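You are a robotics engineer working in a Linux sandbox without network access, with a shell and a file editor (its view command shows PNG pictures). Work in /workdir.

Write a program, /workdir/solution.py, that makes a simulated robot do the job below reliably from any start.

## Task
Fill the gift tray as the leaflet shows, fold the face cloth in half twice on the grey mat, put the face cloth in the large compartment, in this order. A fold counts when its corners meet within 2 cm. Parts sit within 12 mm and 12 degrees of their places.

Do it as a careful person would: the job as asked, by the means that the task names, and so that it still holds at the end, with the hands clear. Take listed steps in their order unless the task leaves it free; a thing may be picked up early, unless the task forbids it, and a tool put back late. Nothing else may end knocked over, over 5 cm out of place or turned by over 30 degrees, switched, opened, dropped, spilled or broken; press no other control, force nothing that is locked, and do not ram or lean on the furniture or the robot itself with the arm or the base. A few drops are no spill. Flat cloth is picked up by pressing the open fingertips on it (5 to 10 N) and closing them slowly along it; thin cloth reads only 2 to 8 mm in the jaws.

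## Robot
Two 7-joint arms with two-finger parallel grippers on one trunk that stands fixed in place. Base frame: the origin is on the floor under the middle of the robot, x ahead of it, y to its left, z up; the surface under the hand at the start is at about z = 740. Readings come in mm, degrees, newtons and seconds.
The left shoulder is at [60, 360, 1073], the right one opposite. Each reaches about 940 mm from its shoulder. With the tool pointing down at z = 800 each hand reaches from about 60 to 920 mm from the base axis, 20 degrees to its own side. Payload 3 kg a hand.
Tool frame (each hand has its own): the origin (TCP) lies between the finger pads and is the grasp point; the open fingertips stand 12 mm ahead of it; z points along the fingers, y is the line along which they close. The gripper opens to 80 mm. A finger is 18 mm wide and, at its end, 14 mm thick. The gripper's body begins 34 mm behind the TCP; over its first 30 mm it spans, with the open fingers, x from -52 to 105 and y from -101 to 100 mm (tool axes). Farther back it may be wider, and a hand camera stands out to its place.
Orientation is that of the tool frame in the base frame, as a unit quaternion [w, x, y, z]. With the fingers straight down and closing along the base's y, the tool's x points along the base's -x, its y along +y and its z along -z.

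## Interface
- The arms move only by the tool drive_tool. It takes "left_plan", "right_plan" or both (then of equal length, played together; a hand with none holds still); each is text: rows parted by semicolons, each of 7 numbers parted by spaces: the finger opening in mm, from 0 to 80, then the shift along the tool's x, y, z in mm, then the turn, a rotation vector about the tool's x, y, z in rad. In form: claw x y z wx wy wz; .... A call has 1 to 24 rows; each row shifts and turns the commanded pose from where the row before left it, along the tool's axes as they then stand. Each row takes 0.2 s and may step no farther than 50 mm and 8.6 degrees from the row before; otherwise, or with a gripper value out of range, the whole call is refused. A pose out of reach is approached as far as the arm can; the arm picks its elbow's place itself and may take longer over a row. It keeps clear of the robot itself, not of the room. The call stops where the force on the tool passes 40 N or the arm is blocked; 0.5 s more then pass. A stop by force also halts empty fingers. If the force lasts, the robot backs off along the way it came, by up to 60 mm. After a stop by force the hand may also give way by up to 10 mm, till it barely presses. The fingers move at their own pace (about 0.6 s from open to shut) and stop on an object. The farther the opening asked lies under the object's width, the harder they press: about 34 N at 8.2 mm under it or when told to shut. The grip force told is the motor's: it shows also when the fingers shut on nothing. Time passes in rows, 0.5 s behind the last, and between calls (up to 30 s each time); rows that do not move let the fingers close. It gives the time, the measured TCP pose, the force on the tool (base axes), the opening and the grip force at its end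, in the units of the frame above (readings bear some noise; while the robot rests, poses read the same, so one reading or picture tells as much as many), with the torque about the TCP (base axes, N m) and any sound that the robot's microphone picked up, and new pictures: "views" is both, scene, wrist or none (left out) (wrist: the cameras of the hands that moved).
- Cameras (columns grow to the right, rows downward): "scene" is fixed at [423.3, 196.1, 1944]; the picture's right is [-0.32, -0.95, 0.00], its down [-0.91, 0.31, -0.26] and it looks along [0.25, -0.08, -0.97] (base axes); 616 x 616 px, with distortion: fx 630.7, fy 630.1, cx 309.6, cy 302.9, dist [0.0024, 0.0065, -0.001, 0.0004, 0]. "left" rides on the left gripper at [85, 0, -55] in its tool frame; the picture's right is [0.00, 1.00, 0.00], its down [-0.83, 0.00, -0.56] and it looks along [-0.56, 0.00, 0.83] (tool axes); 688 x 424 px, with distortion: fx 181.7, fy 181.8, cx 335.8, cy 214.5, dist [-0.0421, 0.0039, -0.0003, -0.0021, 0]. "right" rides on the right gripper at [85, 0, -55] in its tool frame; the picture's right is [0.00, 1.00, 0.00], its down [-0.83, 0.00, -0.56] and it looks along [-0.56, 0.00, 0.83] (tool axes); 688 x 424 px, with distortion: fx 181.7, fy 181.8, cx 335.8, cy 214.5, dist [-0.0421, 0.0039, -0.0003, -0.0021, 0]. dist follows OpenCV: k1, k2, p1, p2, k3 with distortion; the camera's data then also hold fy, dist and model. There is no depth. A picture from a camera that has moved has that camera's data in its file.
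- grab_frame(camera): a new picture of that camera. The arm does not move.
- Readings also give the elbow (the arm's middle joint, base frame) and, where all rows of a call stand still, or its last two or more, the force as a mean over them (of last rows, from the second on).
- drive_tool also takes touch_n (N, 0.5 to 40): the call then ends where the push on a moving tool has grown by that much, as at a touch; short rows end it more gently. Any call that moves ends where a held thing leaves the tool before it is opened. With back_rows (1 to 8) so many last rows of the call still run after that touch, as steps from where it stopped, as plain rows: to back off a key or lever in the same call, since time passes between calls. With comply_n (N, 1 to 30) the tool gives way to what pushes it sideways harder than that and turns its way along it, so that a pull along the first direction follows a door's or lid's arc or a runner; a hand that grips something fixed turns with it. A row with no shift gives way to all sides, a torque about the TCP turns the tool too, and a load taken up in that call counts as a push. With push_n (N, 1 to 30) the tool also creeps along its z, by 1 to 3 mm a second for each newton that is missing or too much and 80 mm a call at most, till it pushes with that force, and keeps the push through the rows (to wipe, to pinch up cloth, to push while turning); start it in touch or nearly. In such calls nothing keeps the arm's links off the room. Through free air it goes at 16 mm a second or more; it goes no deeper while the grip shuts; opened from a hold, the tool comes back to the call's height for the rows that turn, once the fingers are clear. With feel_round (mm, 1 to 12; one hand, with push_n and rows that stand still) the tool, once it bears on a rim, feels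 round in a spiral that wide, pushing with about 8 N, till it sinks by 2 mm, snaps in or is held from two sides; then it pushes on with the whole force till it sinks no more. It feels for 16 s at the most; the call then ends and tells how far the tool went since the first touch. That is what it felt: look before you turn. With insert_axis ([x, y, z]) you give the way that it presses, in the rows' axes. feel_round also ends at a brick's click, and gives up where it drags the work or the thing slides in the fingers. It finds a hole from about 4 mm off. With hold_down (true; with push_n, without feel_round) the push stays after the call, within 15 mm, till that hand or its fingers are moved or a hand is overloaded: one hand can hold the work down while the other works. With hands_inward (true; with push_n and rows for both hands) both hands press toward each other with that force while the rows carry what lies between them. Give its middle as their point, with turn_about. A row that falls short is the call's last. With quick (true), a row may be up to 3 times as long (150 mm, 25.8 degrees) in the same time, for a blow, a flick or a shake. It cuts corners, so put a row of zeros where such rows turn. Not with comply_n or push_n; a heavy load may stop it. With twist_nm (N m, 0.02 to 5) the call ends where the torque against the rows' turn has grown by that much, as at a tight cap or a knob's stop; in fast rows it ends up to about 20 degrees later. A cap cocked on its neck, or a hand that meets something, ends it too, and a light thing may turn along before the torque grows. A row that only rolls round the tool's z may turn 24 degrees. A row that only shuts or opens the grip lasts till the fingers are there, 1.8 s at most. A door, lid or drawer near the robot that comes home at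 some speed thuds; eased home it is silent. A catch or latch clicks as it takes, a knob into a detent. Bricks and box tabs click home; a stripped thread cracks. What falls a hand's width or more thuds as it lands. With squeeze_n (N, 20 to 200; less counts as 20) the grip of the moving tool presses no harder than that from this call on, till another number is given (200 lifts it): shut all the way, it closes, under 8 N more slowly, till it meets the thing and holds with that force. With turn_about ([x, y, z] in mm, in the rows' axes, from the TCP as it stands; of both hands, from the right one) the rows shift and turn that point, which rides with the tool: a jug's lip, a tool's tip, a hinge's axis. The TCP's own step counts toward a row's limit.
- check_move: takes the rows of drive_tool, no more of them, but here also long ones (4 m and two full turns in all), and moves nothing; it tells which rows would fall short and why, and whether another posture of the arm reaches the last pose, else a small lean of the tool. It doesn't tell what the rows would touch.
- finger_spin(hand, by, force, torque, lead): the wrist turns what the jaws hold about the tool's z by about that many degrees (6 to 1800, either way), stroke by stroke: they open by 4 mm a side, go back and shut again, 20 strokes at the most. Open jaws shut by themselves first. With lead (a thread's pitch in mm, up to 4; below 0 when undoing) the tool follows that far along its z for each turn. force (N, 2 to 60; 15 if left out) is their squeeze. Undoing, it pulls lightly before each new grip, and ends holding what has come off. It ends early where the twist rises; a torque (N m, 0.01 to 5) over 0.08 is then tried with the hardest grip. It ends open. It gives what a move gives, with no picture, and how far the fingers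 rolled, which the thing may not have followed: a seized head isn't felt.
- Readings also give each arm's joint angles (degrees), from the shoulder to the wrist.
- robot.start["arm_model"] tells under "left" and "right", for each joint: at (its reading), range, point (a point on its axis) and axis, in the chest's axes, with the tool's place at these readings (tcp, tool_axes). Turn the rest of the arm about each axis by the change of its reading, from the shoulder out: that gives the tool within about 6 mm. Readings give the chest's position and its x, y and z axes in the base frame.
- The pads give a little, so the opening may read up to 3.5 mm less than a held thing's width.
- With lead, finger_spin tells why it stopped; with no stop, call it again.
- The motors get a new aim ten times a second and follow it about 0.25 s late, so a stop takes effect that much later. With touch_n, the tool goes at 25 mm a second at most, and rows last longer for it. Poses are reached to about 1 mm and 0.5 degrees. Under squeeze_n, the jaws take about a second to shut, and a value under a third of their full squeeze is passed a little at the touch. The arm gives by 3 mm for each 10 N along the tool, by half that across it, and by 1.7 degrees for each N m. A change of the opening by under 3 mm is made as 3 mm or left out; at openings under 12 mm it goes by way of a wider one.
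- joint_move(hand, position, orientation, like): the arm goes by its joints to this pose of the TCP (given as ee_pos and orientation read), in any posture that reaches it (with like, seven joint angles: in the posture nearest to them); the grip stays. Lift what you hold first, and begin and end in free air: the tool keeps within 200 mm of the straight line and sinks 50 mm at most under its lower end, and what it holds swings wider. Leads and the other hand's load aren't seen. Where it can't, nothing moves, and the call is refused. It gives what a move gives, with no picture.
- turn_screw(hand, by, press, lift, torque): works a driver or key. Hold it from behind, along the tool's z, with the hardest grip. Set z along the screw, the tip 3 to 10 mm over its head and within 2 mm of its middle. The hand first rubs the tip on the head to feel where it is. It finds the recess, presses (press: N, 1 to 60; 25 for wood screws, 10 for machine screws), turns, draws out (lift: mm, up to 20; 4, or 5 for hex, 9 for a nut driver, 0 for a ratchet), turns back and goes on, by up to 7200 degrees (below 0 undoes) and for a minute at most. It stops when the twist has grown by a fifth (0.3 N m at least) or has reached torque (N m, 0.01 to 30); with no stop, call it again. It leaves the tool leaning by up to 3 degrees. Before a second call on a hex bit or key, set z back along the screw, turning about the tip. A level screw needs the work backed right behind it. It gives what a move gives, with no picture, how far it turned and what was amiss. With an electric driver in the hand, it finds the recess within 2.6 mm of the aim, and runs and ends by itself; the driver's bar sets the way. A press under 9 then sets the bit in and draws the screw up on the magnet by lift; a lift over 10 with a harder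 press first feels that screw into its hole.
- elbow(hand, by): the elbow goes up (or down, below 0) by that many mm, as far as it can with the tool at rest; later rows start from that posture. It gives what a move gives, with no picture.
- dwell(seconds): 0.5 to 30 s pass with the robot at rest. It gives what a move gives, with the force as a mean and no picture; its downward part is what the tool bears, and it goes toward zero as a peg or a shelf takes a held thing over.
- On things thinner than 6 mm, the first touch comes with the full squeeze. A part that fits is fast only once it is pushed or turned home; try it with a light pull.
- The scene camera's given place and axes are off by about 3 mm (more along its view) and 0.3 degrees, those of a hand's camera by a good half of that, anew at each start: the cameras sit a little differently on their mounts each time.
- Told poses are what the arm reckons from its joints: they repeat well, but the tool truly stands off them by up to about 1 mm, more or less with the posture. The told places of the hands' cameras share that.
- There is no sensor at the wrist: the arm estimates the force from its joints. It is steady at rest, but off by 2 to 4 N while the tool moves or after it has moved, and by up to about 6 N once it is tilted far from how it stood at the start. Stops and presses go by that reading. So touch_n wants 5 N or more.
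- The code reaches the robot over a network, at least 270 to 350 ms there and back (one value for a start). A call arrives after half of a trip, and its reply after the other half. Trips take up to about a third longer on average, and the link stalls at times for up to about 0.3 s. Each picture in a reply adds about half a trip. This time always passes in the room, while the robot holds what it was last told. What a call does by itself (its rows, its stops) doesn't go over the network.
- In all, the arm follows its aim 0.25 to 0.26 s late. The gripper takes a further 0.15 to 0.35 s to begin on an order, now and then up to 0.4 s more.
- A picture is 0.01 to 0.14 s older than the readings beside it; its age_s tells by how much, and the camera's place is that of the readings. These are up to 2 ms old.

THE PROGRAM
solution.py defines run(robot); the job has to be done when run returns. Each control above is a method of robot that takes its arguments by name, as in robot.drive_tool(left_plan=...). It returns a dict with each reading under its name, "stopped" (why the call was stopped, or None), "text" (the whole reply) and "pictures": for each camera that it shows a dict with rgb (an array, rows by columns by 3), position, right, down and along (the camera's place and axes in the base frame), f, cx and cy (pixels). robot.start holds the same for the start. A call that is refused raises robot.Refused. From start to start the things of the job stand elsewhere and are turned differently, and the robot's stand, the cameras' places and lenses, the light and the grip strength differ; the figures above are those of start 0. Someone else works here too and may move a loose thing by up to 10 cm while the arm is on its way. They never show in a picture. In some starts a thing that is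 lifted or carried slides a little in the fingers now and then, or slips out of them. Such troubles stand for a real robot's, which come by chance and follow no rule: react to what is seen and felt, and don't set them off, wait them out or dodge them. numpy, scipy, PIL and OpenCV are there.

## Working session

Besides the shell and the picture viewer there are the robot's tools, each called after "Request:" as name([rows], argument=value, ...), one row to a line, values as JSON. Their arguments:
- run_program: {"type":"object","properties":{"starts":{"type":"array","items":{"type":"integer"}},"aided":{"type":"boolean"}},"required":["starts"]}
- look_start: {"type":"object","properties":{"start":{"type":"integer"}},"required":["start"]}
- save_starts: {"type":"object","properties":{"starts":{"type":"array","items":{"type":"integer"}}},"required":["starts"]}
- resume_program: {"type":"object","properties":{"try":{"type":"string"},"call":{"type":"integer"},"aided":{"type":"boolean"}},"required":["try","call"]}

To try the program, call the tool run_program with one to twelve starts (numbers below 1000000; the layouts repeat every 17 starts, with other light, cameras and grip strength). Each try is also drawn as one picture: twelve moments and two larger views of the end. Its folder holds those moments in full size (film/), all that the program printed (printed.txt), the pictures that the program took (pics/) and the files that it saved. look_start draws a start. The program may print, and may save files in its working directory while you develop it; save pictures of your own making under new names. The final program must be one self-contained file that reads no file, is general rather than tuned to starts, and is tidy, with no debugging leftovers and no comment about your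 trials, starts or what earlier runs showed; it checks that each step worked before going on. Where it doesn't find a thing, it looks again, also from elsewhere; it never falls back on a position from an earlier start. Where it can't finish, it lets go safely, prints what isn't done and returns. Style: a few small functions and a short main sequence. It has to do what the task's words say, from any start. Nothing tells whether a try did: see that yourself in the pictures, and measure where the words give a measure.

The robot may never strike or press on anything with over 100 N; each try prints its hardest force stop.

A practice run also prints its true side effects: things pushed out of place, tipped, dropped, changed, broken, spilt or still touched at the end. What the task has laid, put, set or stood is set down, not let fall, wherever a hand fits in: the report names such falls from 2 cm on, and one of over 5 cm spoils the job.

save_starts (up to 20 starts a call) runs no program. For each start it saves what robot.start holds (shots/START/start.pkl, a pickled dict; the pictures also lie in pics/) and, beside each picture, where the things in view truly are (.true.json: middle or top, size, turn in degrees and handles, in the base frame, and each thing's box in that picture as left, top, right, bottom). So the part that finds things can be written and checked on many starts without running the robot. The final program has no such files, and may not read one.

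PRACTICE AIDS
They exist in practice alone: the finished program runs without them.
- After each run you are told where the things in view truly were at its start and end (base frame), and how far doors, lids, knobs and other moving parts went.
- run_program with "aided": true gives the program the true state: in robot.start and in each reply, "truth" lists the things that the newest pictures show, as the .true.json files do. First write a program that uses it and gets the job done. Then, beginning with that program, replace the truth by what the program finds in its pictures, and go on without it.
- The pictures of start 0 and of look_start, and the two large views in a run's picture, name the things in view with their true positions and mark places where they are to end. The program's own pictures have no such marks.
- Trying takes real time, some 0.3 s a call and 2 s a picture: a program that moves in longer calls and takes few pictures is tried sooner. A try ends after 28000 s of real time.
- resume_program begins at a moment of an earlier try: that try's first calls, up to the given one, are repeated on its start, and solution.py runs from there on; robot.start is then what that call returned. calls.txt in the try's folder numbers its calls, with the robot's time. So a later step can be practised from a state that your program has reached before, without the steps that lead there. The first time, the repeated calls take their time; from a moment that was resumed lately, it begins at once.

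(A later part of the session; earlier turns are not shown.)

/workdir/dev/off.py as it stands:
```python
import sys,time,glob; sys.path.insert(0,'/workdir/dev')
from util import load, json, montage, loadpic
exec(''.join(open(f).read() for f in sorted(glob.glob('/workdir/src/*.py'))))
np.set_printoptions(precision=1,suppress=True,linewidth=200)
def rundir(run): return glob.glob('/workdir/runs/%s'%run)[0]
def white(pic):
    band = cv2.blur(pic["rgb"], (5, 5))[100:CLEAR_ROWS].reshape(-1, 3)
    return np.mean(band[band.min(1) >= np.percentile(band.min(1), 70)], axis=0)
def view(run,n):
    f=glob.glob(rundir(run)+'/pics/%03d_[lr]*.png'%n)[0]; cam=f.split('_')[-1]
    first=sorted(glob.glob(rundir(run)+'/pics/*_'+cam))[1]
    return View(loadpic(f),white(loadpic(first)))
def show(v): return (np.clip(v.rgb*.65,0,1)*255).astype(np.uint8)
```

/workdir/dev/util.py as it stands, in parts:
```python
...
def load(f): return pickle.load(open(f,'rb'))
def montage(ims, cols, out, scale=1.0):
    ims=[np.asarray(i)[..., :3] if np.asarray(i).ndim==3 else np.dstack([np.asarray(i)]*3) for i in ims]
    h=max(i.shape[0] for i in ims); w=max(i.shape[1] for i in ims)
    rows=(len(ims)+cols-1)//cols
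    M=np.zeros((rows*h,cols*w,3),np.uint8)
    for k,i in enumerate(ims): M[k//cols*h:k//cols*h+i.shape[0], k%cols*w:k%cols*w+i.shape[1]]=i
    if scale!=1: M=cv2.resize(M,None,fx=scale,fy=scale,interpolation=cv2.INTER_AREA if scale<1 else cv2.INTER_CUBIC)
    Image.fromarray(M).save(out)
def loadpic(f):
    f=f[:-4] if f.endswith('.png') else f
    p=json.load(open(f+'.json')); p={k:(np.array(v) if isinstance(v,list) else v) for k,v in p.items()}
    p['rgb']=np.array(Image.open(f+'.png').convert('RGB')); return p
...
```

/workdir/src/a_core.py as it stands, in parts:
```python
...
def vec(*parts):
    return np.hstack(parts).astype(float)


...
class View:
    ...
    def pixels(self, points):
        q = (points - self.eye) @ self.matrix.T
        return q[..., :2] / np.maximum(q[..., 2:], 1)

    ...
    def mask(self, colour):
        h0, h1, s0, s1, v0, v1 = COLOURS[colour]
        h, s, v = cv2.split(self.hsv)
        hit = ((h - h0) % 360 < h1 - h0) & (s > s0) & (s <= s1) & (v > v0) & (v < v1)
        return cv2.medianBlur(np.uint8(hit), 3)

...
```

```bash
cd /workdir && cut -c1-170 runs/018_start4/log.txt | sed -n 220,290p; ls runs/018_start4/pics | grep png | tr '\n' ' ' | cut -c1-1500
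```

```text
 #156 look left 
 #157 t362 r632 l[592.  310.5 850.5] a[-50   0   0] F[-1  0  0] w78.7  
 #158 look left 
  > locate lip balm [593.  310.9 770. ] yaw -11 tilt 0 ERR [-0.   0.9  0. ] -17.0 (0.9s)
  > choose_grip [593.  310.9 782. ] [0. 0. 0.] op 41.0 clear 12 (0.4s)
  > route [[593.0, 311.0, 798.0], [613.0, 214.0, 798.0], [633.0, 117.0, 798.0]] (0.0s)
 #159 t366 r640 l[592.8 310.4 849.6] a[0 0 0] F[ 0 -1  2] w41.0  
 #160 look left 
 #161 t368 r644 l[592.9 311.2 817.7] a[0 0 0] F[-1 -1  1] w41.0  
 #162 t371 r648 l[593.3 311.6 781.6] a[0 0 0] F[ 1 -1  4] w41.0  
 #163 t373 r652 l[593.3 311.5 781.8] a[0 0 0] F[ 1 -1  3] w20.1  lip balm ([593, 311, 770], 96, 0)
 #164 t375 r658 l[632.4 117.1 796.9] a[0 0 0] F[-1  0  2] w20.1  lip balm ([632, 117, 785], 96, 1)
 #165 t378 r662 l[632.3 117.  784.1] a[0 0 0] F[0 0 3] w20.1 stopped in row 7 (left hand): the force on the tool changed by as much as was asked; the c lip balm ([632, 11
  > set_down 0.1 (0.0s)
 #166 t380 r665 l[632.2 117.  784. ] a[0 0 0] F[0 0 4] w34.2  lip balm ([632, 117, 772], 96, 0)
 #167 t381 r667 l[632.2 117.5 849.2] a[0 0 0] F[-1 -1  0] w34.2  
 #168 t384 r670 l[ 520.4  331.1 1019.7] a[0 0 0] F[0 0 0] w80.2  
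 #169 t387 r675 r[632.5 117.  849.3] a[-10   0   0] F[ 0 -1  2] w80.2  
 #170 look right 
 #171 t393 r683 r[633.  117.3 851.5] a[149   0   0] F[0 0 0] w80.2  
 #172 t395 r686 r[633.3 116.9 851. ] a[170   0   0] F[0 1 0] w80.2  
 #173 look right 
  > locate lip balm [632.8 116.8 772. ] yaw 51 tilt 0 ERR [ 0.8 -0.2  0. ] 44.7 (0.5s)
  > route [[633.0, 117.0, 860.0], [700.0, -122.0, 860.0], [767.0, -361.0, 860.0]] (0.5s)
 #174 t400 r694 r[632.9 116.8 849.3] a[90  0  0] F[0 1 1] w42.9  
 #175 look right 
 #176 t402 r698 r[633.2 117.  818.4] a[90  0  0] F[0 0 1] w42.9  
 #177 t405 r701 r[632.1 117.2 782.1] a[90  0  0] F[1 1 2] w42.9  
 #178 t407 r703 r[632.2 117.  782.2] a[90  0  0] F[1 1 2] w20.1  
 #179 t412 r716 r[ 767.1 -360.6  859.7] a[90  0  0] F[1 1 0] w20.1  lip balm ([767, -361, 849], 96, 0)
 #180 look right 
match 0.846951
  > ring_shift [-1.5  0.2  0. ] ERR [-1.7 -2.4  0. ] (0.0s)
  > hang 0.0 (0.0s)
 #181 t414 r721 r[ 766.9 -391.3  858.8] a[90  0  0] F[1 1 0] w20.1  lip balm ([767, -391, 849], 96, 0)
 #182 t416 r726 r[ 766.1 -392.5  809.9] a[90  0  0] F[0 0 2] w20.1  lip balm ([766, -393, 800], 96, 1)
 #183 t420 r733 r[ 767.1 -390.7  786.2] a[90  0  0] F[0 2 2] w20.1 stopped in row 12 (right hand): the force on the tool changed by as much as was asked; the lip balm ([7
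  > set_down 0.2 (0.0s)
 #184 t421 r735 r[ 767.1 -390.7  786.2] a[90  0  0] F[1 2 1] w30.4  lip balm ([766, -391, 776], 97, 0)
 #185 t423 r737 r[ 767.5 -390.8  850.3] a[90  0  0] F[1 1 0] w30.4  
 #186 t425 r739 r[ 766.7 -390.8  849.9] a[127   0   0] F[0 0 0] w80.2  
 #187 look right 
 #188 t431 r748 r[ 766.8 -391.1  849.4] a[-32   0   0] F[0 0 1] w80.2  
 #189 t433 r750 r[ 767.  -391.2  849.6] a[-52   0   0] F[1 2 1] w80.2  
 #190 look right 
  > locate lip balm None (0.5s)
Looking again: the lip balm is not where it was expected
 #191 t437 r756 r[ 560.2 -329.1 1039.1] a[0 5 0] F[0 1 1] w80.2  
 #192 look right 
 #193 t440 r761 r[ 560.6 -169.3 1040.5] a[0 5 0] F[0 1 0] w80.2  
 #194 look right 
  > locate gift tray [ 675.3 -322.7  754. ] yaw -0 tilt 0 ERR [2.3 0.3 0. ] -0.1 (0.2s)
 #195 t443 r767 r[ 768.9 -388.1  849. ] a[-52   0   0] F[0 1 2] w80.2  
 #196 look right 
 #197 t450 r776 r[ 769.2 -387.8  850.5] a[107   0   0] F[-1  1  0] w80.2  
 #198 t451 r778 r[ 768.8 -388.1  849.6] a[128   0   0] F[1 0 1] w80.2  
 #199 look right 
match 0.4617978
  > ring_shift None ERR  (0.0s)
match 0.29026926
  > ring_shift None ERR  (0.0s)
Looking again: the ring of the gift tray was not seen
 #200 t457 r786 r[ 560.3 -329.4 1040. ] a[0 5 0] F[ 1  1 -1] w80.2  
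 #201 look right 
 #202 t459 r791 r[ 559.  -170.2 1040.5] a[0 5 0] F[0 0 1] w80.2  
 #203 look right 
  > locate gift tray [ 675.4 -322.8  754. ] yaw -0 tilt 0 ERR [2.4 0.2 0. ] -0.0 (0.1s)
 #204 t463 r796 r[ 770.  -387.4  849.3] a[-52   0   0] F[0 0 1] w80.2  
 #205 look right 
 #206 t469 r805 r[ 771.  -386.8  849.2] a[107   0   0] F[0 1 1] w80.2  
 #207 t471 r807 r[ 771.2 -386.9  850.1] a[128   0   0] F[-1  1  0] w80.2  
000_left.png 000_right.png 000_scene.png 003_right.png 006_right.png 008_right.png 011_right.png 013_right.png 017_right.png 021_left.png 023_left.png 026_left.png 028_left.png 031_left.png 046_right.png 050_right.png 053_right.png 060_right.png 070_right.png 075_right.png 077_right.png 080_right.png 082_right.png 086_right.png 090_left.png 092_left.png 094_left.png 097_left.png 099_left.png 113_right.png 116_right.png 119_right.png 125_right.png 133_right.png 135_right.png 137_right.png 141_right.png 144_left.png 146_left.png 150_right.png 153_right.png 156_right.png 161_right.png 169_right.png 172_right.png 175_right.png 177_right.png 179_right.png 182_right.png 186_left.png 188_left.png 190_left.png 192_left.png 194_left.png 205_right.png 209_right.png 211_right.png 216_right.png 224_right.png 227_right.png 230_right.png 232_right.png 234_right.png 237_right.png 239_right.png 241_right.png 244_right.png 247_right.png 249_right.png 251_right.png 253_right.png 257_right.png 259_right.png 261_right.png 263_right.png 266_right.png 269_right.png 271_right.png 273_right.png 276_right.png 278_right.png 280_right.png 282_right.png 286_right.png 288_right.png 290_right.png 292_right.png 295_right.png 297_right.png 300_right.png 302_right.png 305_right.png 307_right.png 309_right.png 311_right.png 315_right.png 317_right.png 319_right.png 321_right.png 324_right.png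 326_right.png 328_right.png 330_right.png 334_right.png 
```

```bash
cd /workdir && cat >> dev/off.py <<'EOF'
import re
def viewc(run,call):
    d=rundir(run)
    looks=[int(re.match(r' #(\d+) look',l).group(1)) for l in open(d+'/log.txt') if re.match(r' #(\d+) look',l)]
    pics=sorted((int(f.split('/')[-1].split('_')[0]) for f in glob.glob(d+'/pics/*.png') if not f.split('/')[-1].startswith('000')))
    return view(run,pics[looks.index(call)])
EOF
cat > /tmp/t.py <<'EOF'
exec(open('/workdir/dev/off.py').read())
ims=[show(viewc('018_start4',c)) for c in (46,98,130,180,187,190,196,199)]
montage(ims,2,'/tmp/a.png')
EOF
python3 /tmp/t.py
```

```text
(no output)
```

View /tmp/a.png

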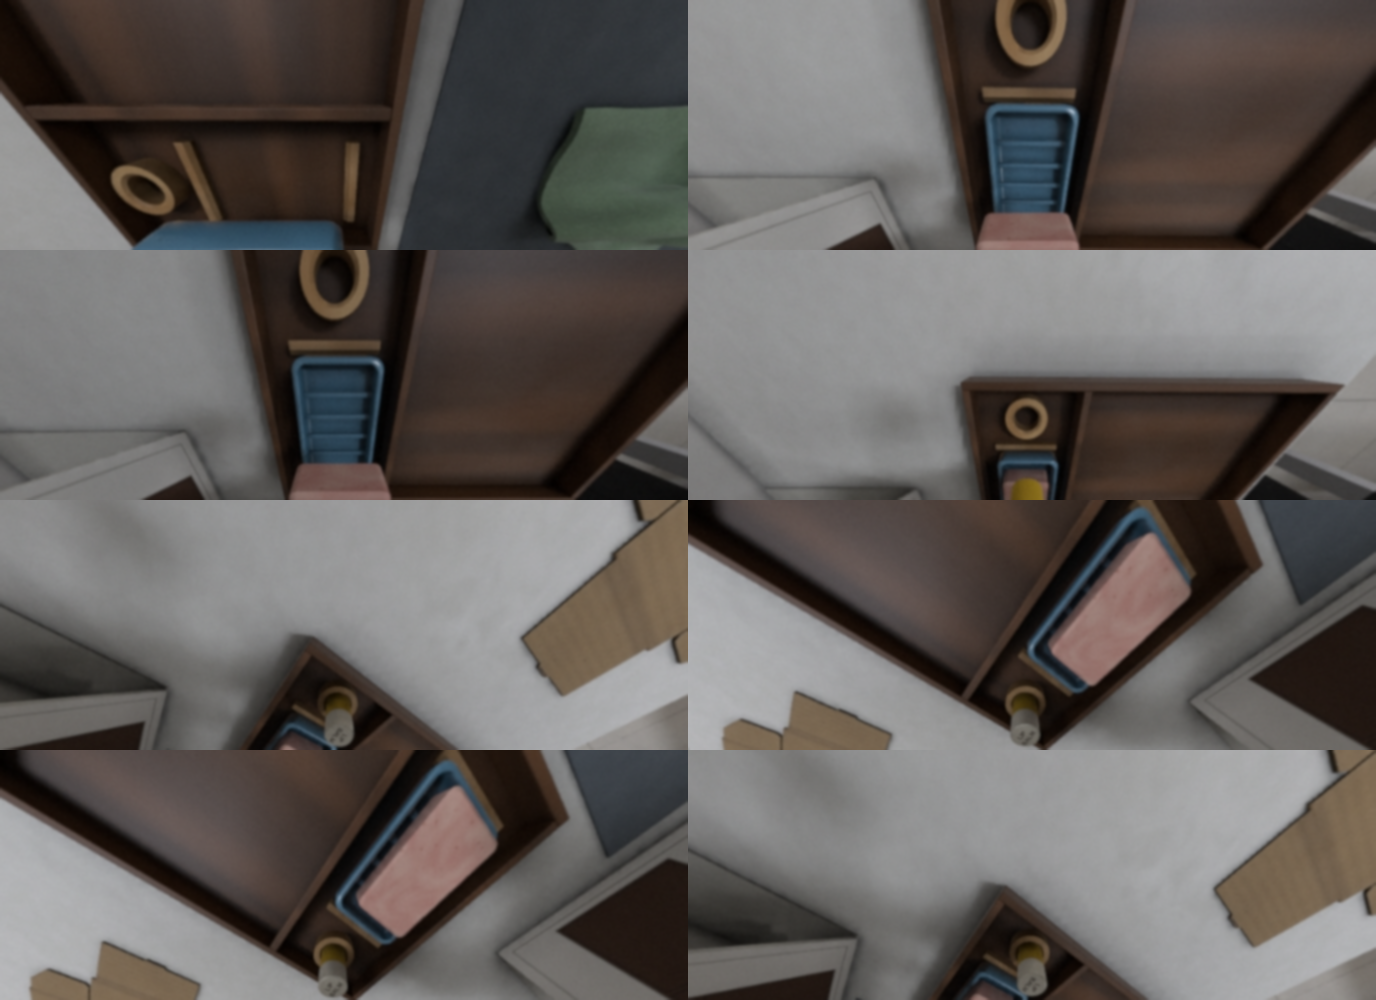

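```bash
cd /workdir && grep -v "look \|^match\|ring_shift" runs/018_start3/log.txt | cut -c1-200 | sed -n 1,62p
```

```text
soap dish ([930, 214, 752], 33, 0) gift soap ([511, 251, 752], -73, 0) lip balm ([644, 275, 770], 88, 0) gift tray ([625, -325, 754], -90, 0) cloth [[683,19,749],[615,-43,745],[661,-184,745],[742,0,74
 #1 t3 r3 l[ 520.   329.2 1019.8] a[0 0 0] F[ 0 -1  0] w80.0  
 #2 t5 r5 r[ 559.9 -330.  1040.1] a[0 5 0] F[-2  2 -2] w80.0  
 #4 t8 r11 r[ 561.  -170.3 1040.2] a[0 5 0] F[-2 -1 -1] w80.0  
  > locate grey mat [653.4 -12.9 741. ] yaw -0 tilt 0 ERR [-1.6 -2.9 -1. ] -0.3 (0.1s)
 #6 t12 r15 r[ 560.3 -329.6 1039.8] a[0 5 0] F[-2  0  1] w80.0  
 #8 t14 r21 r[ 559.  -169.8 1040.4] a[0 5 0] F[-2  0 -1] w80.0  
  > locate gift tray [ 623.2 -323.9  754. ] yaw -0 tilt 0 ERR [-1.8  1.1  0. ] -0.1 (0.1s)
 #10 t18 r27 r[ 717.5 -389.3  850.3] a[-53   0   0] F[-1  0  1] w80.0  
 #12 t24 r36 r[ 717.1 -389.2  850.2] a[107   0   0] F[-4 -1 -3] w80.0  
 #13 t26 r39 r[ 717.1 -388.8  849.6] a[127   0   0] F[-4  0 -2] w80.0  
 #15 t31 r48 r[ 520.5 -330.  1021. ] a[0 0 0] F[-1  0 -1] w80.0  
 #16 t33 r51 l[ 559.8  330.5 1039.7] a[0 5 0] F[-1 -1 -1] w80.0  
 #18 t35 r55 l[ 559.9  169.4 1040.6] a[0 5 0] F[-1  0  0] w80.0  
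  > locate soap dish None (0.0s)
 #20 t38 r59 l[ 519.9  329.7 1020.5] a[0 0 0] F[ 0  0 -1] w80.0  
 #21 t39 r62 r[ 560.4 -330.  1040.2] a[0 5 0] F[-3  0 -3] w80.0  
 #23 t42 r66 r[ 559.2 -169.3 1040.1] a[0 5 0] F[-2 -1 -2] w80.0  
  > locate soap dish None (0.0s)
Looking again: the soap dish was not found
 #25 t44 r70 r[ 559.4 -331.  1039.5] a[0 5 0] F[-3  0 -1] w80.0  
 #27 t47 r74 r[ 559.9 -169.6 1040.3] a[0 5 0] F[-3  0  0] w80.0  
  > locate gift tray [ 623.2 -323.7  754. ] yaw -0 tilt 0 ERR [-1.8  1.3  0. ] -0.1 (0.1s)
 #29 t50 r79 r[ 717.1 -389.9  850.6] a[-52   0   0] F[-2  0 -1] w80.0  
 #31 t57 r87 r[ 716.9 -390.   850.7] a[107   0   0] F[-2  0 -1] w80.0  
 #32 t58 r90 r[ 717.5 -389.7  850.8] a[127   0   0] F[-2 -1 -1] w80.0  
 #34 t64 r97 r[ 519.2 -330.4 1019.5] a[0 0 0] F[-1 -3 -2] w80.0  
 #35 t66 r100 l[ 659.8  370.1 1039.6] a[0 5 0] F[0 0 0] w80.0  
 #37 t69 r105 l[ 660.7  210.5 1039.4] a[0 5 0] F[0 0 0] w80.0  
  > locate soap dish [930.8 210.8 752. ] yaw 35 tilt 0 ERR [ 0.8 -3.2  0. ] 1.6 (0.1s)
 #39 t72 r109 l[895.4 216.1 850.1] a[25 20 -3] F[0 0 0] w80.0  
 #41 t76 r115 l[896.6 217.9 850.1] a[-55  20  -3] F[ 0 -1 -1] w80.0  
  > locate soap dish [930.9 213.5 752. ] yaw 34 tilt 0 ERR [ 0.9 -0.5  0. ] 1.1 (0.1s)
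  > locate lip balm [643.7 273.3 770. ] yaw 93 tilt 0 ERR [-0.3 -1.7  0. ] 4.8 (0.1s)
  > choose_grip [911.1 200.1 758. ] [34.1 41.4 28.1] op 78.0 clear -29 (0.0s)
  > route [[911.0, 200.0, 850.0], [851.0, 200.0, 850.0], [544.0, 104.0, 850.0]] (0.2s)
 #43 t81 r122 l[910.9 199.8 851. ] a[34 41 28] F[-3  0 -2] w80.0  
 #45 t83 r127 l[910.7 199.9 793. ] a[34 41 28] F[-2  0 -2] w80.0  
 #46 t85 r129 l[911.2 199.7 783.4] a[34 41 28] F[-4  1  0] w80.0 stopped in row 4 (left hand): the force on the tool changed by as much as was asked; the c 
Looking again: the hand did not get to the soap dish
 #47 t86 r131 l[911.3 199.8 783.6] a[34 41 28] F[-2  0 -1] w80.0  
 #48 t88 r133 l[911.2 199.6 850.7] a[34 41 28] F[-2 -1 -2] w80.0  
 #49 t91 r138 l[ 519.6  327.7 1019.7] a[0 0 0] F[-1 -2  0] w80.0  
 #50 t93 r140 r[ 559.9 -329.9 1039.8] a[0 5 0] F[-5  0 -3] w80.0  
 #52 t95 r145 r[ 559.1 -169.9 1040.4] a[0 5 0] F[-2 -1 -1] w80.0  
  > locate gift tray [ 623.4 -323.7  754. ] yaw -0 tilt 0 ERR [-1.6  1.3  0. ] -0.0 (0.1s)
 #54 t99 r151 r[ 719.  -389.   848.6] a[-52   0   0] F[-4 -1 -1] w80.0  
 #56 t105 r161 r[ 717.2 -389.3  850.8] a[107   0   0] F[-3 -1  0] w80.0  
 #57 t107 r164 r[ 716.9 -389.1  850.9] a[128   0   0] F[-1  0 -3] w80.0  
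 #59 t112 r171 r[ 520.6 -329.9 1020.7] a[0 0 0] F[-1  1 -3] w80.0  
 #60 t114 r175 l[ 500.5  270.3 1040.1] a[0 5 0] F[-1 -1  0] w80.0  
 #62 t116 r179 l[ 499.2  110.  1040.2] a[0 5 0] F[0 0 0] w80.0  
  > locate soap dish None (0.0s)
 #64 t119 r184 l[ 521.5  330.2 1019.2] a[0 0 0] F[-1  0 -1] w80.0  
 #65 t121 r188 r[ 500.  -269.5 1040.1] a[0 5 0] F[-3  0 -1] w80.0  
 #67 t123 r192 r[ 500.5 -110.  1040.7] a[0 5 0] F[-2 -2  0] w80.0  
  > locate soap dish None (0.0s)
Looking again: the soap dish was not found
 #69 t126 r197 r[ 559.  -331.1 1039.9] a[0 5 0] F[-2  0 -2] w80.0  
 #71 t129 r203 r[ 560.1 -169.4 1041. ] a[0 5 0] F[-1  0 -1] w80.0  
  > locate gift tray [ 623.7 -323.6  754. ] yaw -0 tilt 0 ERR [-1.3  1.4  0. ] -0.1 (0.1s)
 #73 t132 r209 r[ 717.2 -388.8  847.7] a[-52   0   0] F[-3  0 -1] w80.0  
```

```bash
cd /workdir && for s in 0 6 7 9 15 16; do echo == $s; grep "^Look\|left the tool\|has left\|choose_grip\|stopped in row [0-9]* ([a-z ]*): [^t]\|CRASH" runs/018_start$s/log.txt | cut -c1-230 | uniq | head -22; done
```

```text
== 0
  > choose_grip [869.5 424.3 758. ] [-57.6  10.7 -16.9] op 78.0 clear 15 (0.1s)
  > choose_grip [758.1 361.  758. ] [ -3.3 -20.    1.1] op 62.0 clear 0 (0.1s)
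 #82 t188 r334 l[757.5 361.6 832.1] a[ -3 -20   1] F[-1 -1  0] w0.0 stopped in row 4 (left hand): the held thing left the tool; the commanded pose is now the  gift soap ([739, 363, 752], -4, 0)
Looking again: stopped in row 4 (left hand): the held thing left the tool; the commanded pose is now the measured one
  > choose_grip [762.  358.9 758. ] [ -5.  -19.9   1.7] op 62.0 clear 3 (0.1s)
 #125 t275 r487 r[669.2 -92.6 842.7] a[174   0   0] F[1 2 0] w25.9 stopped in row 9 (right hand): the held thing left the tool; the commanded pose is now the gift soap ([637, -67, 754], -6, 0)
Looking again: stopped in row 9 (right hand): the held thing left the tool; the commanded pose is now the measured one
Looking again: the gift soap did not go in
CRASH Traceback (most recent call last):
== 6
  > choose_grip [694.4 190.9 758. ] [-91.9   1.3  40. ] op 78.0 clear 8 (0.1s)
  > choose_grip [598.1 201.5 758. ] [58.5  0.   0. ] op 62.0 clear 29 (0.2s)
 #82 t188 r353 l[597.4 172.7 797.4] a[59  0  0] F[-1  0  2] w15.5 stopped in row 4 (left hand): the held thing left the tool; the commanded pose is now the  gift soap ([599, 203, 752], 59, 0)
Looking again: stopped in row 4 (left hand): the held thing left the tool; the commanded pose is now the measured one
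  > choose_grip [597.3 201.6 758. ] [61.  0.  0.] op 62.0 clear 32 (0.1s)
 #126 t283 r523 r[597.7  71.3 838.7] a[58  0  0] F[0 0 1] w13.0 stopped in row 4 (right hand): the held thing left the tool; the commanded pose is now the gift soap ([597, 71, 754], 57, 0)
Looking again: stopped in row 4 (right hand): the held thing left the tool; the commanded pose is now the measured one
 #155 t346 r632 r[596.1  71.2 836.3] a[57  0  0] F[0 0 0] w13.0 stopped in row 4 (right hand): the held thing left the tool; the commanded pose is now the gift soap ([597, 71, 754], 57, 0)
Looking again: stopped in row 4 (right hand): the held thing left the tool; the commanded pose is now the measured one
  > choose_grip [807.7 245.5 782. ] [-30.   0.  -0.] op 41.0 clear 32 (0.2s)
 #220 t500 r889 l[654.  118.9 797.6] a[-30   0   0] F[ 0 -1  1] w0.0 stopped in row 10 (left hand): the held thing left the tool; the commanded pose is now the lip balm ([708, 101, 753], -114, 90)
Looking again: stopped in row 10 (left hand): the held thing left the tool; the commanded pose is now the measured one
Looking again: the lip balm is out of reach
CRASH Traceback (most recent call last):
== 7
  > choose_grip [515.4 260.8 758. ] [1.5 0.  0. ] op 78.0 clear 12 (0.1s)
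  > choose_grip [643.7 228.3 758. ] [-18.2 -28.5   9.4] op 62.0 clear 5 (0.1s)
Looking again: the gift soap did not go in
Looking again: the gift soap is not in the fingers
Looking again: the gift soap did not go in
CRASH Traceback (most recent call last):
== 9
  > choose_grip [616.5 261.8 758. ] [-3.5  0.  -0. ] op 78.0 clear 2 (0.1s)
Looking again: the hand did not get to the soap dish
  > choose_grip [518.1 240.7 758. ] [-32.   0.  -0.] op 62.0 clear 9 (0.1s)
Looking again: the gift soap did not go in
CRASH Traceback (most recent call last):
== 15
  > choose_grip [658.3 290.1 758. ] [38.7  7.8  6.3] op 78.0 clear 6 (0.1s)
  > choose_grip [549.5 291.5 758. ] [73.2  0.   0. ] op 62.0 clear 31 (0.1s)
Looking again: the gift soap did not go in
 #134 t302 r558 r[558.1 -79.9 841.8] a[73  0  0] F[0 1 0] w0.0 stopped in row 1 (right hand): the held thing left the tool; the commanded pose is now the 
Looking again: the gift soap did not go in
 #290 t627 r1065 r[559.8 -78.8 839.7] a[80  0  0] F[0 0 0] w29.6 stopped in row 4 (right hand): the held thing left the tool; the commanded pose is now the gift soap ([561, -78, 754], -100, 0)
Looking again: stopped in row 4 (right hand): the held thing left the tool; the commanded pose is now the measured one
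Looking again: the gift soap did not go in
CRASH Traceback (most recent call last):
== 16
  > choose_grip [597.3 206.7 758. ] [-38.8   0.   -0. ] op 78.0 clear 21 (0.1s)
 #29 t50 r79 l[581.8 148.9 798.9] a[-39   0   0] F[ 1  0 -4] w27.2 stopped in row 5 (left hand): the held thing left the tool; the commanded pose is now the  soap dish ([593, 211, 753], 143, 1)
Looking again: stopped in row 5 (left hand): the held thing left the tool; the commanded pose is now the measured one
  > choose_grip [594.  210.3 758. ] [-38.6   0.   -0. ] op 78.0 clear 16 (0.1s)
  > choose_grip [763.2 242.9 758. ] [-21.5   0.   -0. ] op 62.0 clear 25 (0.1s)
Looking again: the gift soap did not go in
CRASH Traceback (most recent call last):
```

```bash
cd /workdir && grep "^Look\|choose_grip\|stopped in" runs/018_start3/log.txt | cut -c1-200 | sed -n 3,40p; sed -n '/#220/,$p' runs/018_start6/log.txt | grep "locate lip\|^Look" | head -8; sed -n '/choose_grip/,/did not get/p' runs/018_start9/log.txt | head -36 | cut -c1-220; grep -B8 "not in the fingers" runs/018_start7/log.txt | cut -c1-200 | head -12; cat shots/3/pics/000_scene.true.json | python3 -c "
import json,sys
for t in json.load(sys.stdin): print(t)" | cut -c1-300
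```

```text
 #46 t85 r129 l[911.2 199.7 783.4] a[34 41 28] F[-4  1  0] w80.0 stopped in row 4 (left hand): the force on the tool changed by as much as was asked; the c 
Looking again: the hand did not get to the soap dish
Looking again: the soap dish was not found
Looking again: the soap dish was not found
  > choose_grip [910.9 200.3 758. ] [34.  41.5 28. ] op 78.0 clear -28 (0.0s)
 #109 t199 r322 l[910.6 199.4 783.6] a[34 41 27] F[-4  0  1] w80.0 stopped in row 6 (left hand): the force on the tool changed by as much as was asked; the c 
Looking again: the hand did not get to the soap dish
Looking again: the soap dish was not found
Looking again: the soap dish was not found
  > choose_grip [911.2 200.5 758. ] [34.7 41.1 28.4] op 78.0 clear -29 (0.0s)
 #172 t314 r523 l[912.  200.7 784.3] a[35 41 28] F[-2  0 -2] w80.0 stopped in row 6 (left hand): the force on the tool changed by as much as was asked; the c 
Looking again: the hand did not get to the soap dish
Looking again: the soap dish was not found
Looking again: the soap dish was not found
  > choose_grip [911.2 200.6 758. ] [33.6 41.6 27.7] op 78.0 clear -28 (0.0s)
 #235 t429 r719 l[912.3 200.5 783.7] a[33 42 27] F[-2  0  0] w80.0 stopped in row 6 (left hand): the force on the tool changed by as much as was asked; the c 
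Looking again: the hand did not get to the soap dish
Looking again: the soap dish was not found
Looking again: the soap dish was not found
  > choose_grip [911.  200.6 758. ] [33.6 41.6 27.7] op 78.0 clear -27 (0.0s)
 #298 t544 r895 l[911.7 200.7 783.3] a[34 41 27] F[-3  0  0] w80.0 stopped in row 6 (left hand): the force on the tool changed by as much as was asked; the c 
Looking again: the hand did not get to the soap dish
Looking again: stopped in row 10 (left hand): the held thing left the tool; the commanded pose is now the measured one
  > locate lip balm [682.9 109.9 750.7] yaw -113 tilt 96 ERR [-25.1   8.9  -2.3] 0.9 (0.5s)
  > locate lip balm [707.7  99.7 749.6] yaw 66 tilt 90 ERR [-0.3 -1.3 -3.4] 0.1 (0.5s)
Looking again: the lip balm is out of reach
  > locate lip balm [704.4  97.9 751.4] yaw 61 tilt 102 ERR [-3.6 -3.1 -1.6] -4.9 (0.3s)
  > locate lip balm [707.4 100.1 749.6] yaw 67 tilt 90 ERR [-0.6 -0.9 -3.4] 0.9 (0.7s)
Looking again: the lip balm is out of reach
  > locate lip balm [704.2  98.9 751.3] yaw 62 tilt 102 ERR [-3.8 -2.1 -1.7] -3.9 (0.5s)
  > choose_grip [616.5 261.8 758. ] [-3.5  0.  -0. ] op 78.0 clear 2 (0.1s)
  > route [[616.0, 262.0, 774.0], [607.0, 192.0, 774.0], [599.0, 122.0, 774.0]] (0.0s)
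 #24 t46 r74 l[616.7 261.3 850.1] a[-3  0  0] F[-1  1  0] w79.9  
 #25 look left 
 #26 t48 r78 l[616.3 261.2 794.6] a[-3  0  0] F[-2 -1 -1] w79.9  
 #27 t51 r81 l[615.9 261.4 757.1] a[-3  0  0] F[-1  0  0] w79.9  
 #28 t53 r84 l[615.7 261.4 756.9] a[-3  0  0] F[0 0 0] w57.8  soap dish ([642, 259, 752], -3, 0)
 #29 t55 r90 l[598.7 121.6 773.7] a[-4  0  0] F[ 0  2 -2] w57.8  soap dish ([625, 119, 769], -4, 0)
 #30 t58 r97 l[598.6 121.9 759. ] a[-4  0  0] F[0 0 0] w57.8 stopped in row 8 (left hand): the force on the tool changed by as much as was asked; the c soap dish ([624, 120, 754], -4, 0)
  > set_down -1.0 (0.0s)
 #31 t60 r99 l[598.6 121.9 759. ] a[-4  0  0] F[0 0 0] w71.8  
 #32 t61 r102 l[598.6 121.9 849.6] a[-4  0  0] F[-1  0  0] w71.8  
 #33 t64 r105 l[ 519.9  328.1 1021.3] a[0 0 0] F[ 0 -1 -2] w77.8  
 #34 t68 r108 r[622.5 120.1 850. ] a[-9  0  0] F[0 0 0] w79.9  
 #35 look right 
 #36 t74 r117 r[622.7 119.8 850.3] a[149   0   0] F[1 1 0] w79.9  
 #37 t75 r120 r[622.8 120.  850.1] a[170   0   0] F[0 1 0] w79.9  
 #38 look right 
  > locate soap dish [621.7 120.8 754. ] yaw -2 tilt 0 ERR [-2.3  0.8  0. ] 2.0 (0.1s)
  > locate lip balm [735.6 299.6 770. ] yaw 66 tilt 0 ERR [2.6 6.6 0. ] -11.5 (0.6s)
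  > route [[569.0, 123.0, 842.0], [659.0, -68.0, 842.0], [749.0, -258.0, 842.0]] (0.1s)
 #39 t80 r128 r[568.7 122.6 850.2] a[88  0  0] F[1 1 0] w20.0  
 #40 look right 
 #41 t82 r133 r[568.2 121.8 799.6] a[88  0  0] F[1 0 0] w20.0  
 #42 t85 r136 r[568.  122.3 778.4] a[88  0  0] F[0 0 1] w20.0 stopped in row 8 (right hand): the force on the tool changed by as much as was asked; the  
Looking again: the hand did not get to the soap dish
  > choose_grip [518.1 240.7 758. ] [-32.   0.  -0.] op 62.0 clear 9 (0.1s)
  > route [[518.0, 241.0, 774.0], [570.0, 180.0, 774.0], [622.0, 120.0, 774.0]] (0.0s)
 #102 t231 r409 l[518.1 240.8 850. ] a[-32   0   0] F[-1  1 -1] w62.0  
 #103 look left 
 #104 t233 r414 l[517.9 240.3 793.6] a[-32   0   0] F[ 0 -1  0] w62.0  
 #105 t235 r418 l[519.4 241.4 757.9] a[-32   0   0] F[0 0 0] w62.0  
 #106 t237 r422 l[519.3 241.5 758.1] a[-32   0   0] F[0 0 0] w41.7  gift soap ([520, 241, 752], -32, 0)
 #107 t240 r428 l[621.9 119.7 774.1] a[-32   0   0] F[-2 -1 -2] w41.7  gift soap ([622, 119, 768], -32, 0)
 #108 t242 r433 l[622.2 120.6 760.1] a[-32   0   0] F[ 0 -1  0] w41.7 stopped in row 8 (left hand): the force on the tool changed by as much as was asked; the c gift soap ([623, 120, 754], -32, 0)
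  > set_down 0.1 (0.0s)
  > locate gift soap [ 549.5 -110.5  754. ] yaw -19 tilt 0 ERR [-1.5  0.5  0. ] -0.1 (0.1s)
  > locate lip balm [636.7 296.8 770. ] yaw 10 tilt 0 ERR [-2.3  0.8  0. ] 6.5 (1.8s)
  > route [[550.0, -111.0, 842.0], [634.0, -191.0, 842.0], [718.0, -271.0, 842.0]] (0.3s)
 #256 t571 r989 r[ 549.4 -111.   850.3] a[161   0   0] F[ 0 -2  1] w64.4  
 #257 look right 
 #258 t573 r993 r[ 550.  -110.5  800.3] a[161   0   0] F[ 0 -1  2] w64.4  gift soap ([562, -36, 754], 162, 0)
 #259 t575 r996 r[ 550.  -110.5  763.6] a[161   0   0] F[1 0 1] w64.4  gift soap ([563, -29, 754], 161, 0)
 #260 t578 r999 r[ 550.  -110.4  763.8] a[161   0   0] F[1 0 1] w0.0  
Looking again: the gift soap is not in the fingers
time_s
things
```

```bash
cd /workdir && cat > /tmp/t.py <<'EOF'
exec(open('/workdir/dev/off.py').read())
ims=[show(viewc('018_start3',c)) for c in (17,19,36,38,40,42,44)]
ims.append(cv2.resize(loadpic('shots/3/pics/000_scene.png')['rgb'][0:200,60:460],None,fx=1.25,fy=1.25))
montage(ims,2,'/tmp/a.png')
EOF
python3 /tmp/t.py
```

```text
(no output)
```

View /tmp/a.png

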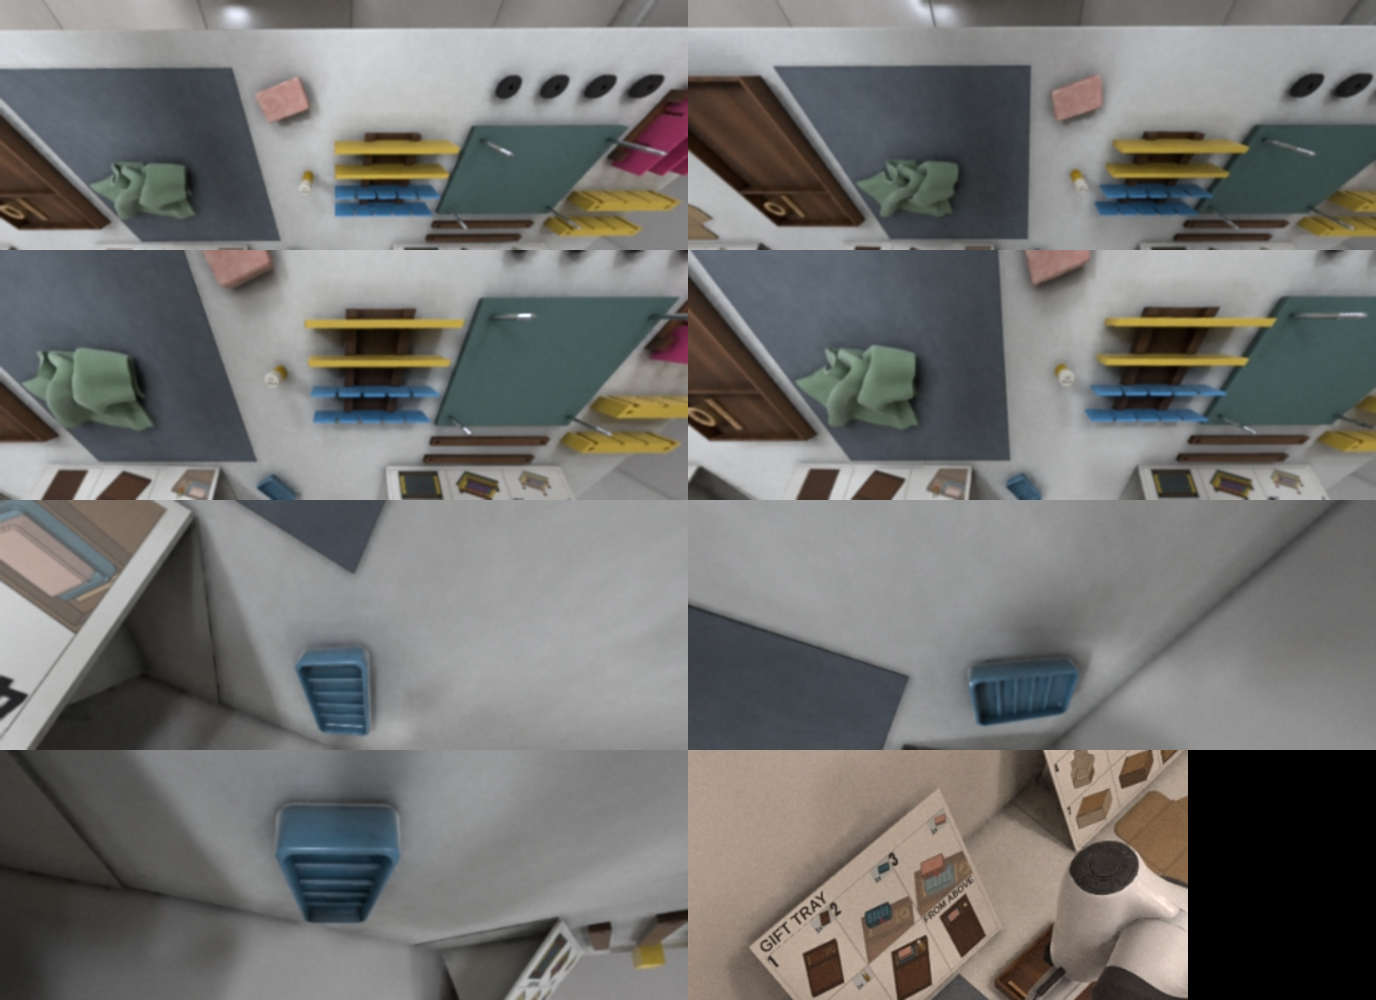

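```bash
cd /workdir && cat > /tmp/t.py <<'EOF'
import json,glob
for s in range(17):
    T={}
    for f in glob.glob(f'shots/{s}/pics/*.true.json'):
        for t in json.load(open(f))['things']: T.setdefault(t['name'],[]); (t.get('centre',t.get('top')) not in [u.get('centre',u.get('top')) for u in T[t['name']]]) and T[t['name']].append(t)
    if s==3: 
        for n,v in T.items():
            if 'leaf' in n: print(v)
    def g(n): return [(t.get('centre',t.get('top'))[:2],t.get('yaw')) for k,v in T.items() if n in k for t in v]
    print(s,'mat',g('grey mat')[0][0],'leaf',g('leaflet'),'dish',g('soap dish'),'soap',g('gift soap'),'balm',g('lip balm')[0][0] if g('lip balm') else None)
EOF
python3 /tmp/t.py | sed 's/\.0//g'; cat runs/018_start3/printed.txt | tail -3; grep -n "leaflet" runs/018_start3/*.txt | head
```

```text
0 mat [705, 90] leaf [] dish [([870, 426], -58)] soap [([736, 364], -3)] balm [582, 407]
1 mat [655, -10] leaf [] dish [([617, 251], 155)] soap [([502, 270], 153)] balm [773, 238]
2 mat [655, 90] leaf [] dish [([806, 407], -154)] soap [([502, 398], 93)] balm [610, 352]
[{'name': 'gift tray leaflet', 'centre': [946, -125, 873], 'size': [420, 193, 265], 'yaw': -91, 'tilt': 0, 'foot_top_z': [740, 1005], 'box': [108, 30, 311, 253]}]
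3 mat [655, -10] leaf [([946, -125], -91)] dish [([930, 214], 33)] soap [([511, 251], -73)] balm [644, 275]
4 mat [705, -10] leaf [] dish [([788, 217], -8)] soap [([633, 234], 96)] balm [593, 310]
5 mat [705, 40] leaf [] dish [([756, 278], -27)] soap [([552, 339], -72)] balm [653, 291]
6 mat [655, -60] leaf [] dish [([698, 213], 88)] soap [([600, 202], 57)] balm [809, 247]
7 mat [655, -10] leaf [] dish [([516, 263], 1)] soap [([621, 237], 162)] balm [639, 296]
8 mat [655, 40] leaf [] dish [([529, 305], -127)] soap [([840, 340], 38)] balm [705, 322]
9 mat [655, -10] leaf [] dish [([642, 260], -4)] soap [([519, 240], -32)] balm [733, 293]
10 mat [655, -10] leaf [] dish [([597, 230], 91)] soap [([495, 250], 164)] balm [725, 250]
11 mat [655, -10] leaf [] dish [([849, 265], 28)] soap [([501, 356], -27)] balm [601, 242]
12 mat [655, -10] leaf [] dish [([659, 259], 106)] soap [([486, 356], -130)] balm [572, 267]
Looking again: the hand did not get to the soap dish
CRASH Traceback (most recent call last):
REAL 898Traceback (most recent call last):
  File "/tmp/t.py", line 10, in <module>
    print(s,'mat',g('grey mat')[0][0],'leaf',g('leaflet'),'dish',g('soap dish'),'soap',g('gift soap'),'balm',g('lip balm')[0][0] if g('lip balm') else None)
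                  ~~~~~~~~~~~~~^^^
IndexError: list index out of range
```

```bash
cd /workdir && cat > /tmp/t.py <<'EOF'
exec(open('/workdir/dev/off.py').read())
ims=[]
for c,xy in ((187,(767,-391)),(190,(767,-391)),(196,(767,-391)),(199,(767,-391)),(146,(767,-391)),(149,(767,-391))):
    v=viewc('018_start4',c)
    pts=np.array([vec(xy,z) for z in range(740,800,4)])
    px=v.pixels(pts)
    print(c,[tuple(np.round(v.hsv[int(round(p[1])),int(round(p[0]))]*[1,100,100]).astype(int).tolist()) for p in px[:11]])
    u,w=px[5].astype(int)
    im=show(v); m=v.mask('yellow')
    pad=lambda a: np.pad(a,((50,50),(0,0))+((0,0),)*(a.ndim-2))
    a=pad(im)[w+10:w+100,u-35:u+35]; b=pad(m)[w+10:w+100,u-35:u+35]*255
    ims+=[a,b]
montage(ims[::2]+ims[1::2],6,'/tmp/a.png',3)
EOF
python3 /tmp/t.py
```

```text
187 [(37, 77, 20), (39, 90, 17), (41, 89, 19), (42, 84, 26), (42, 80, 34), (43, 83, 39), (44, 81, 39), (42, 68, 41), (38, 24, 50), (37, 15, 53), (37, 14, 54)]
190 [(35, 52, 41), (41, 77, 25), (43, 82, 26), (43, 81, 31), (44, 82, 34), (43, 83, 36), (43, 83, 38), (42, 66, 39), (40, 31, 45), (37, 13, 48), (35, 13, 49)]
196 [(34, 53, 41), (39, 79, 26), (42, 83, 27), (43, 83, 32), (44, 82, 36), (43, 82, 39), (44, 81, 42), (42, 70, 43), (39, 26, 49), (34, 14, 52), (34, 12, 52)]
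199 [(34, 67, 23), (38, 90, 16), (40, 88, 20), (42, 85, 27), (42, 80, 35), (43, 79, 40), (43, 79, 42), (41, 56, 47), (38, 27, 54), (37, 14, 59), (38, 14, 60)]
146 [(30, 47, 38), (28, 53, 22), (22, 46, 12), (21, 42, 10), (24, 43, 10), (24, 48, 9), (24, 64, 10), (29, 66, 13), (31, 69, 15), (30, 62, 25), (30, 48, 46)]
149 [(28, 46, 39), (27, 47, 27), (20, 37, 18), (19, 34, 18), (20, 36, 17), (22, 40, 15), (25, 56, 12), (26, 66, 15), (28, 66, 18), (30, 51, 36), (31, 41, 70)]
```

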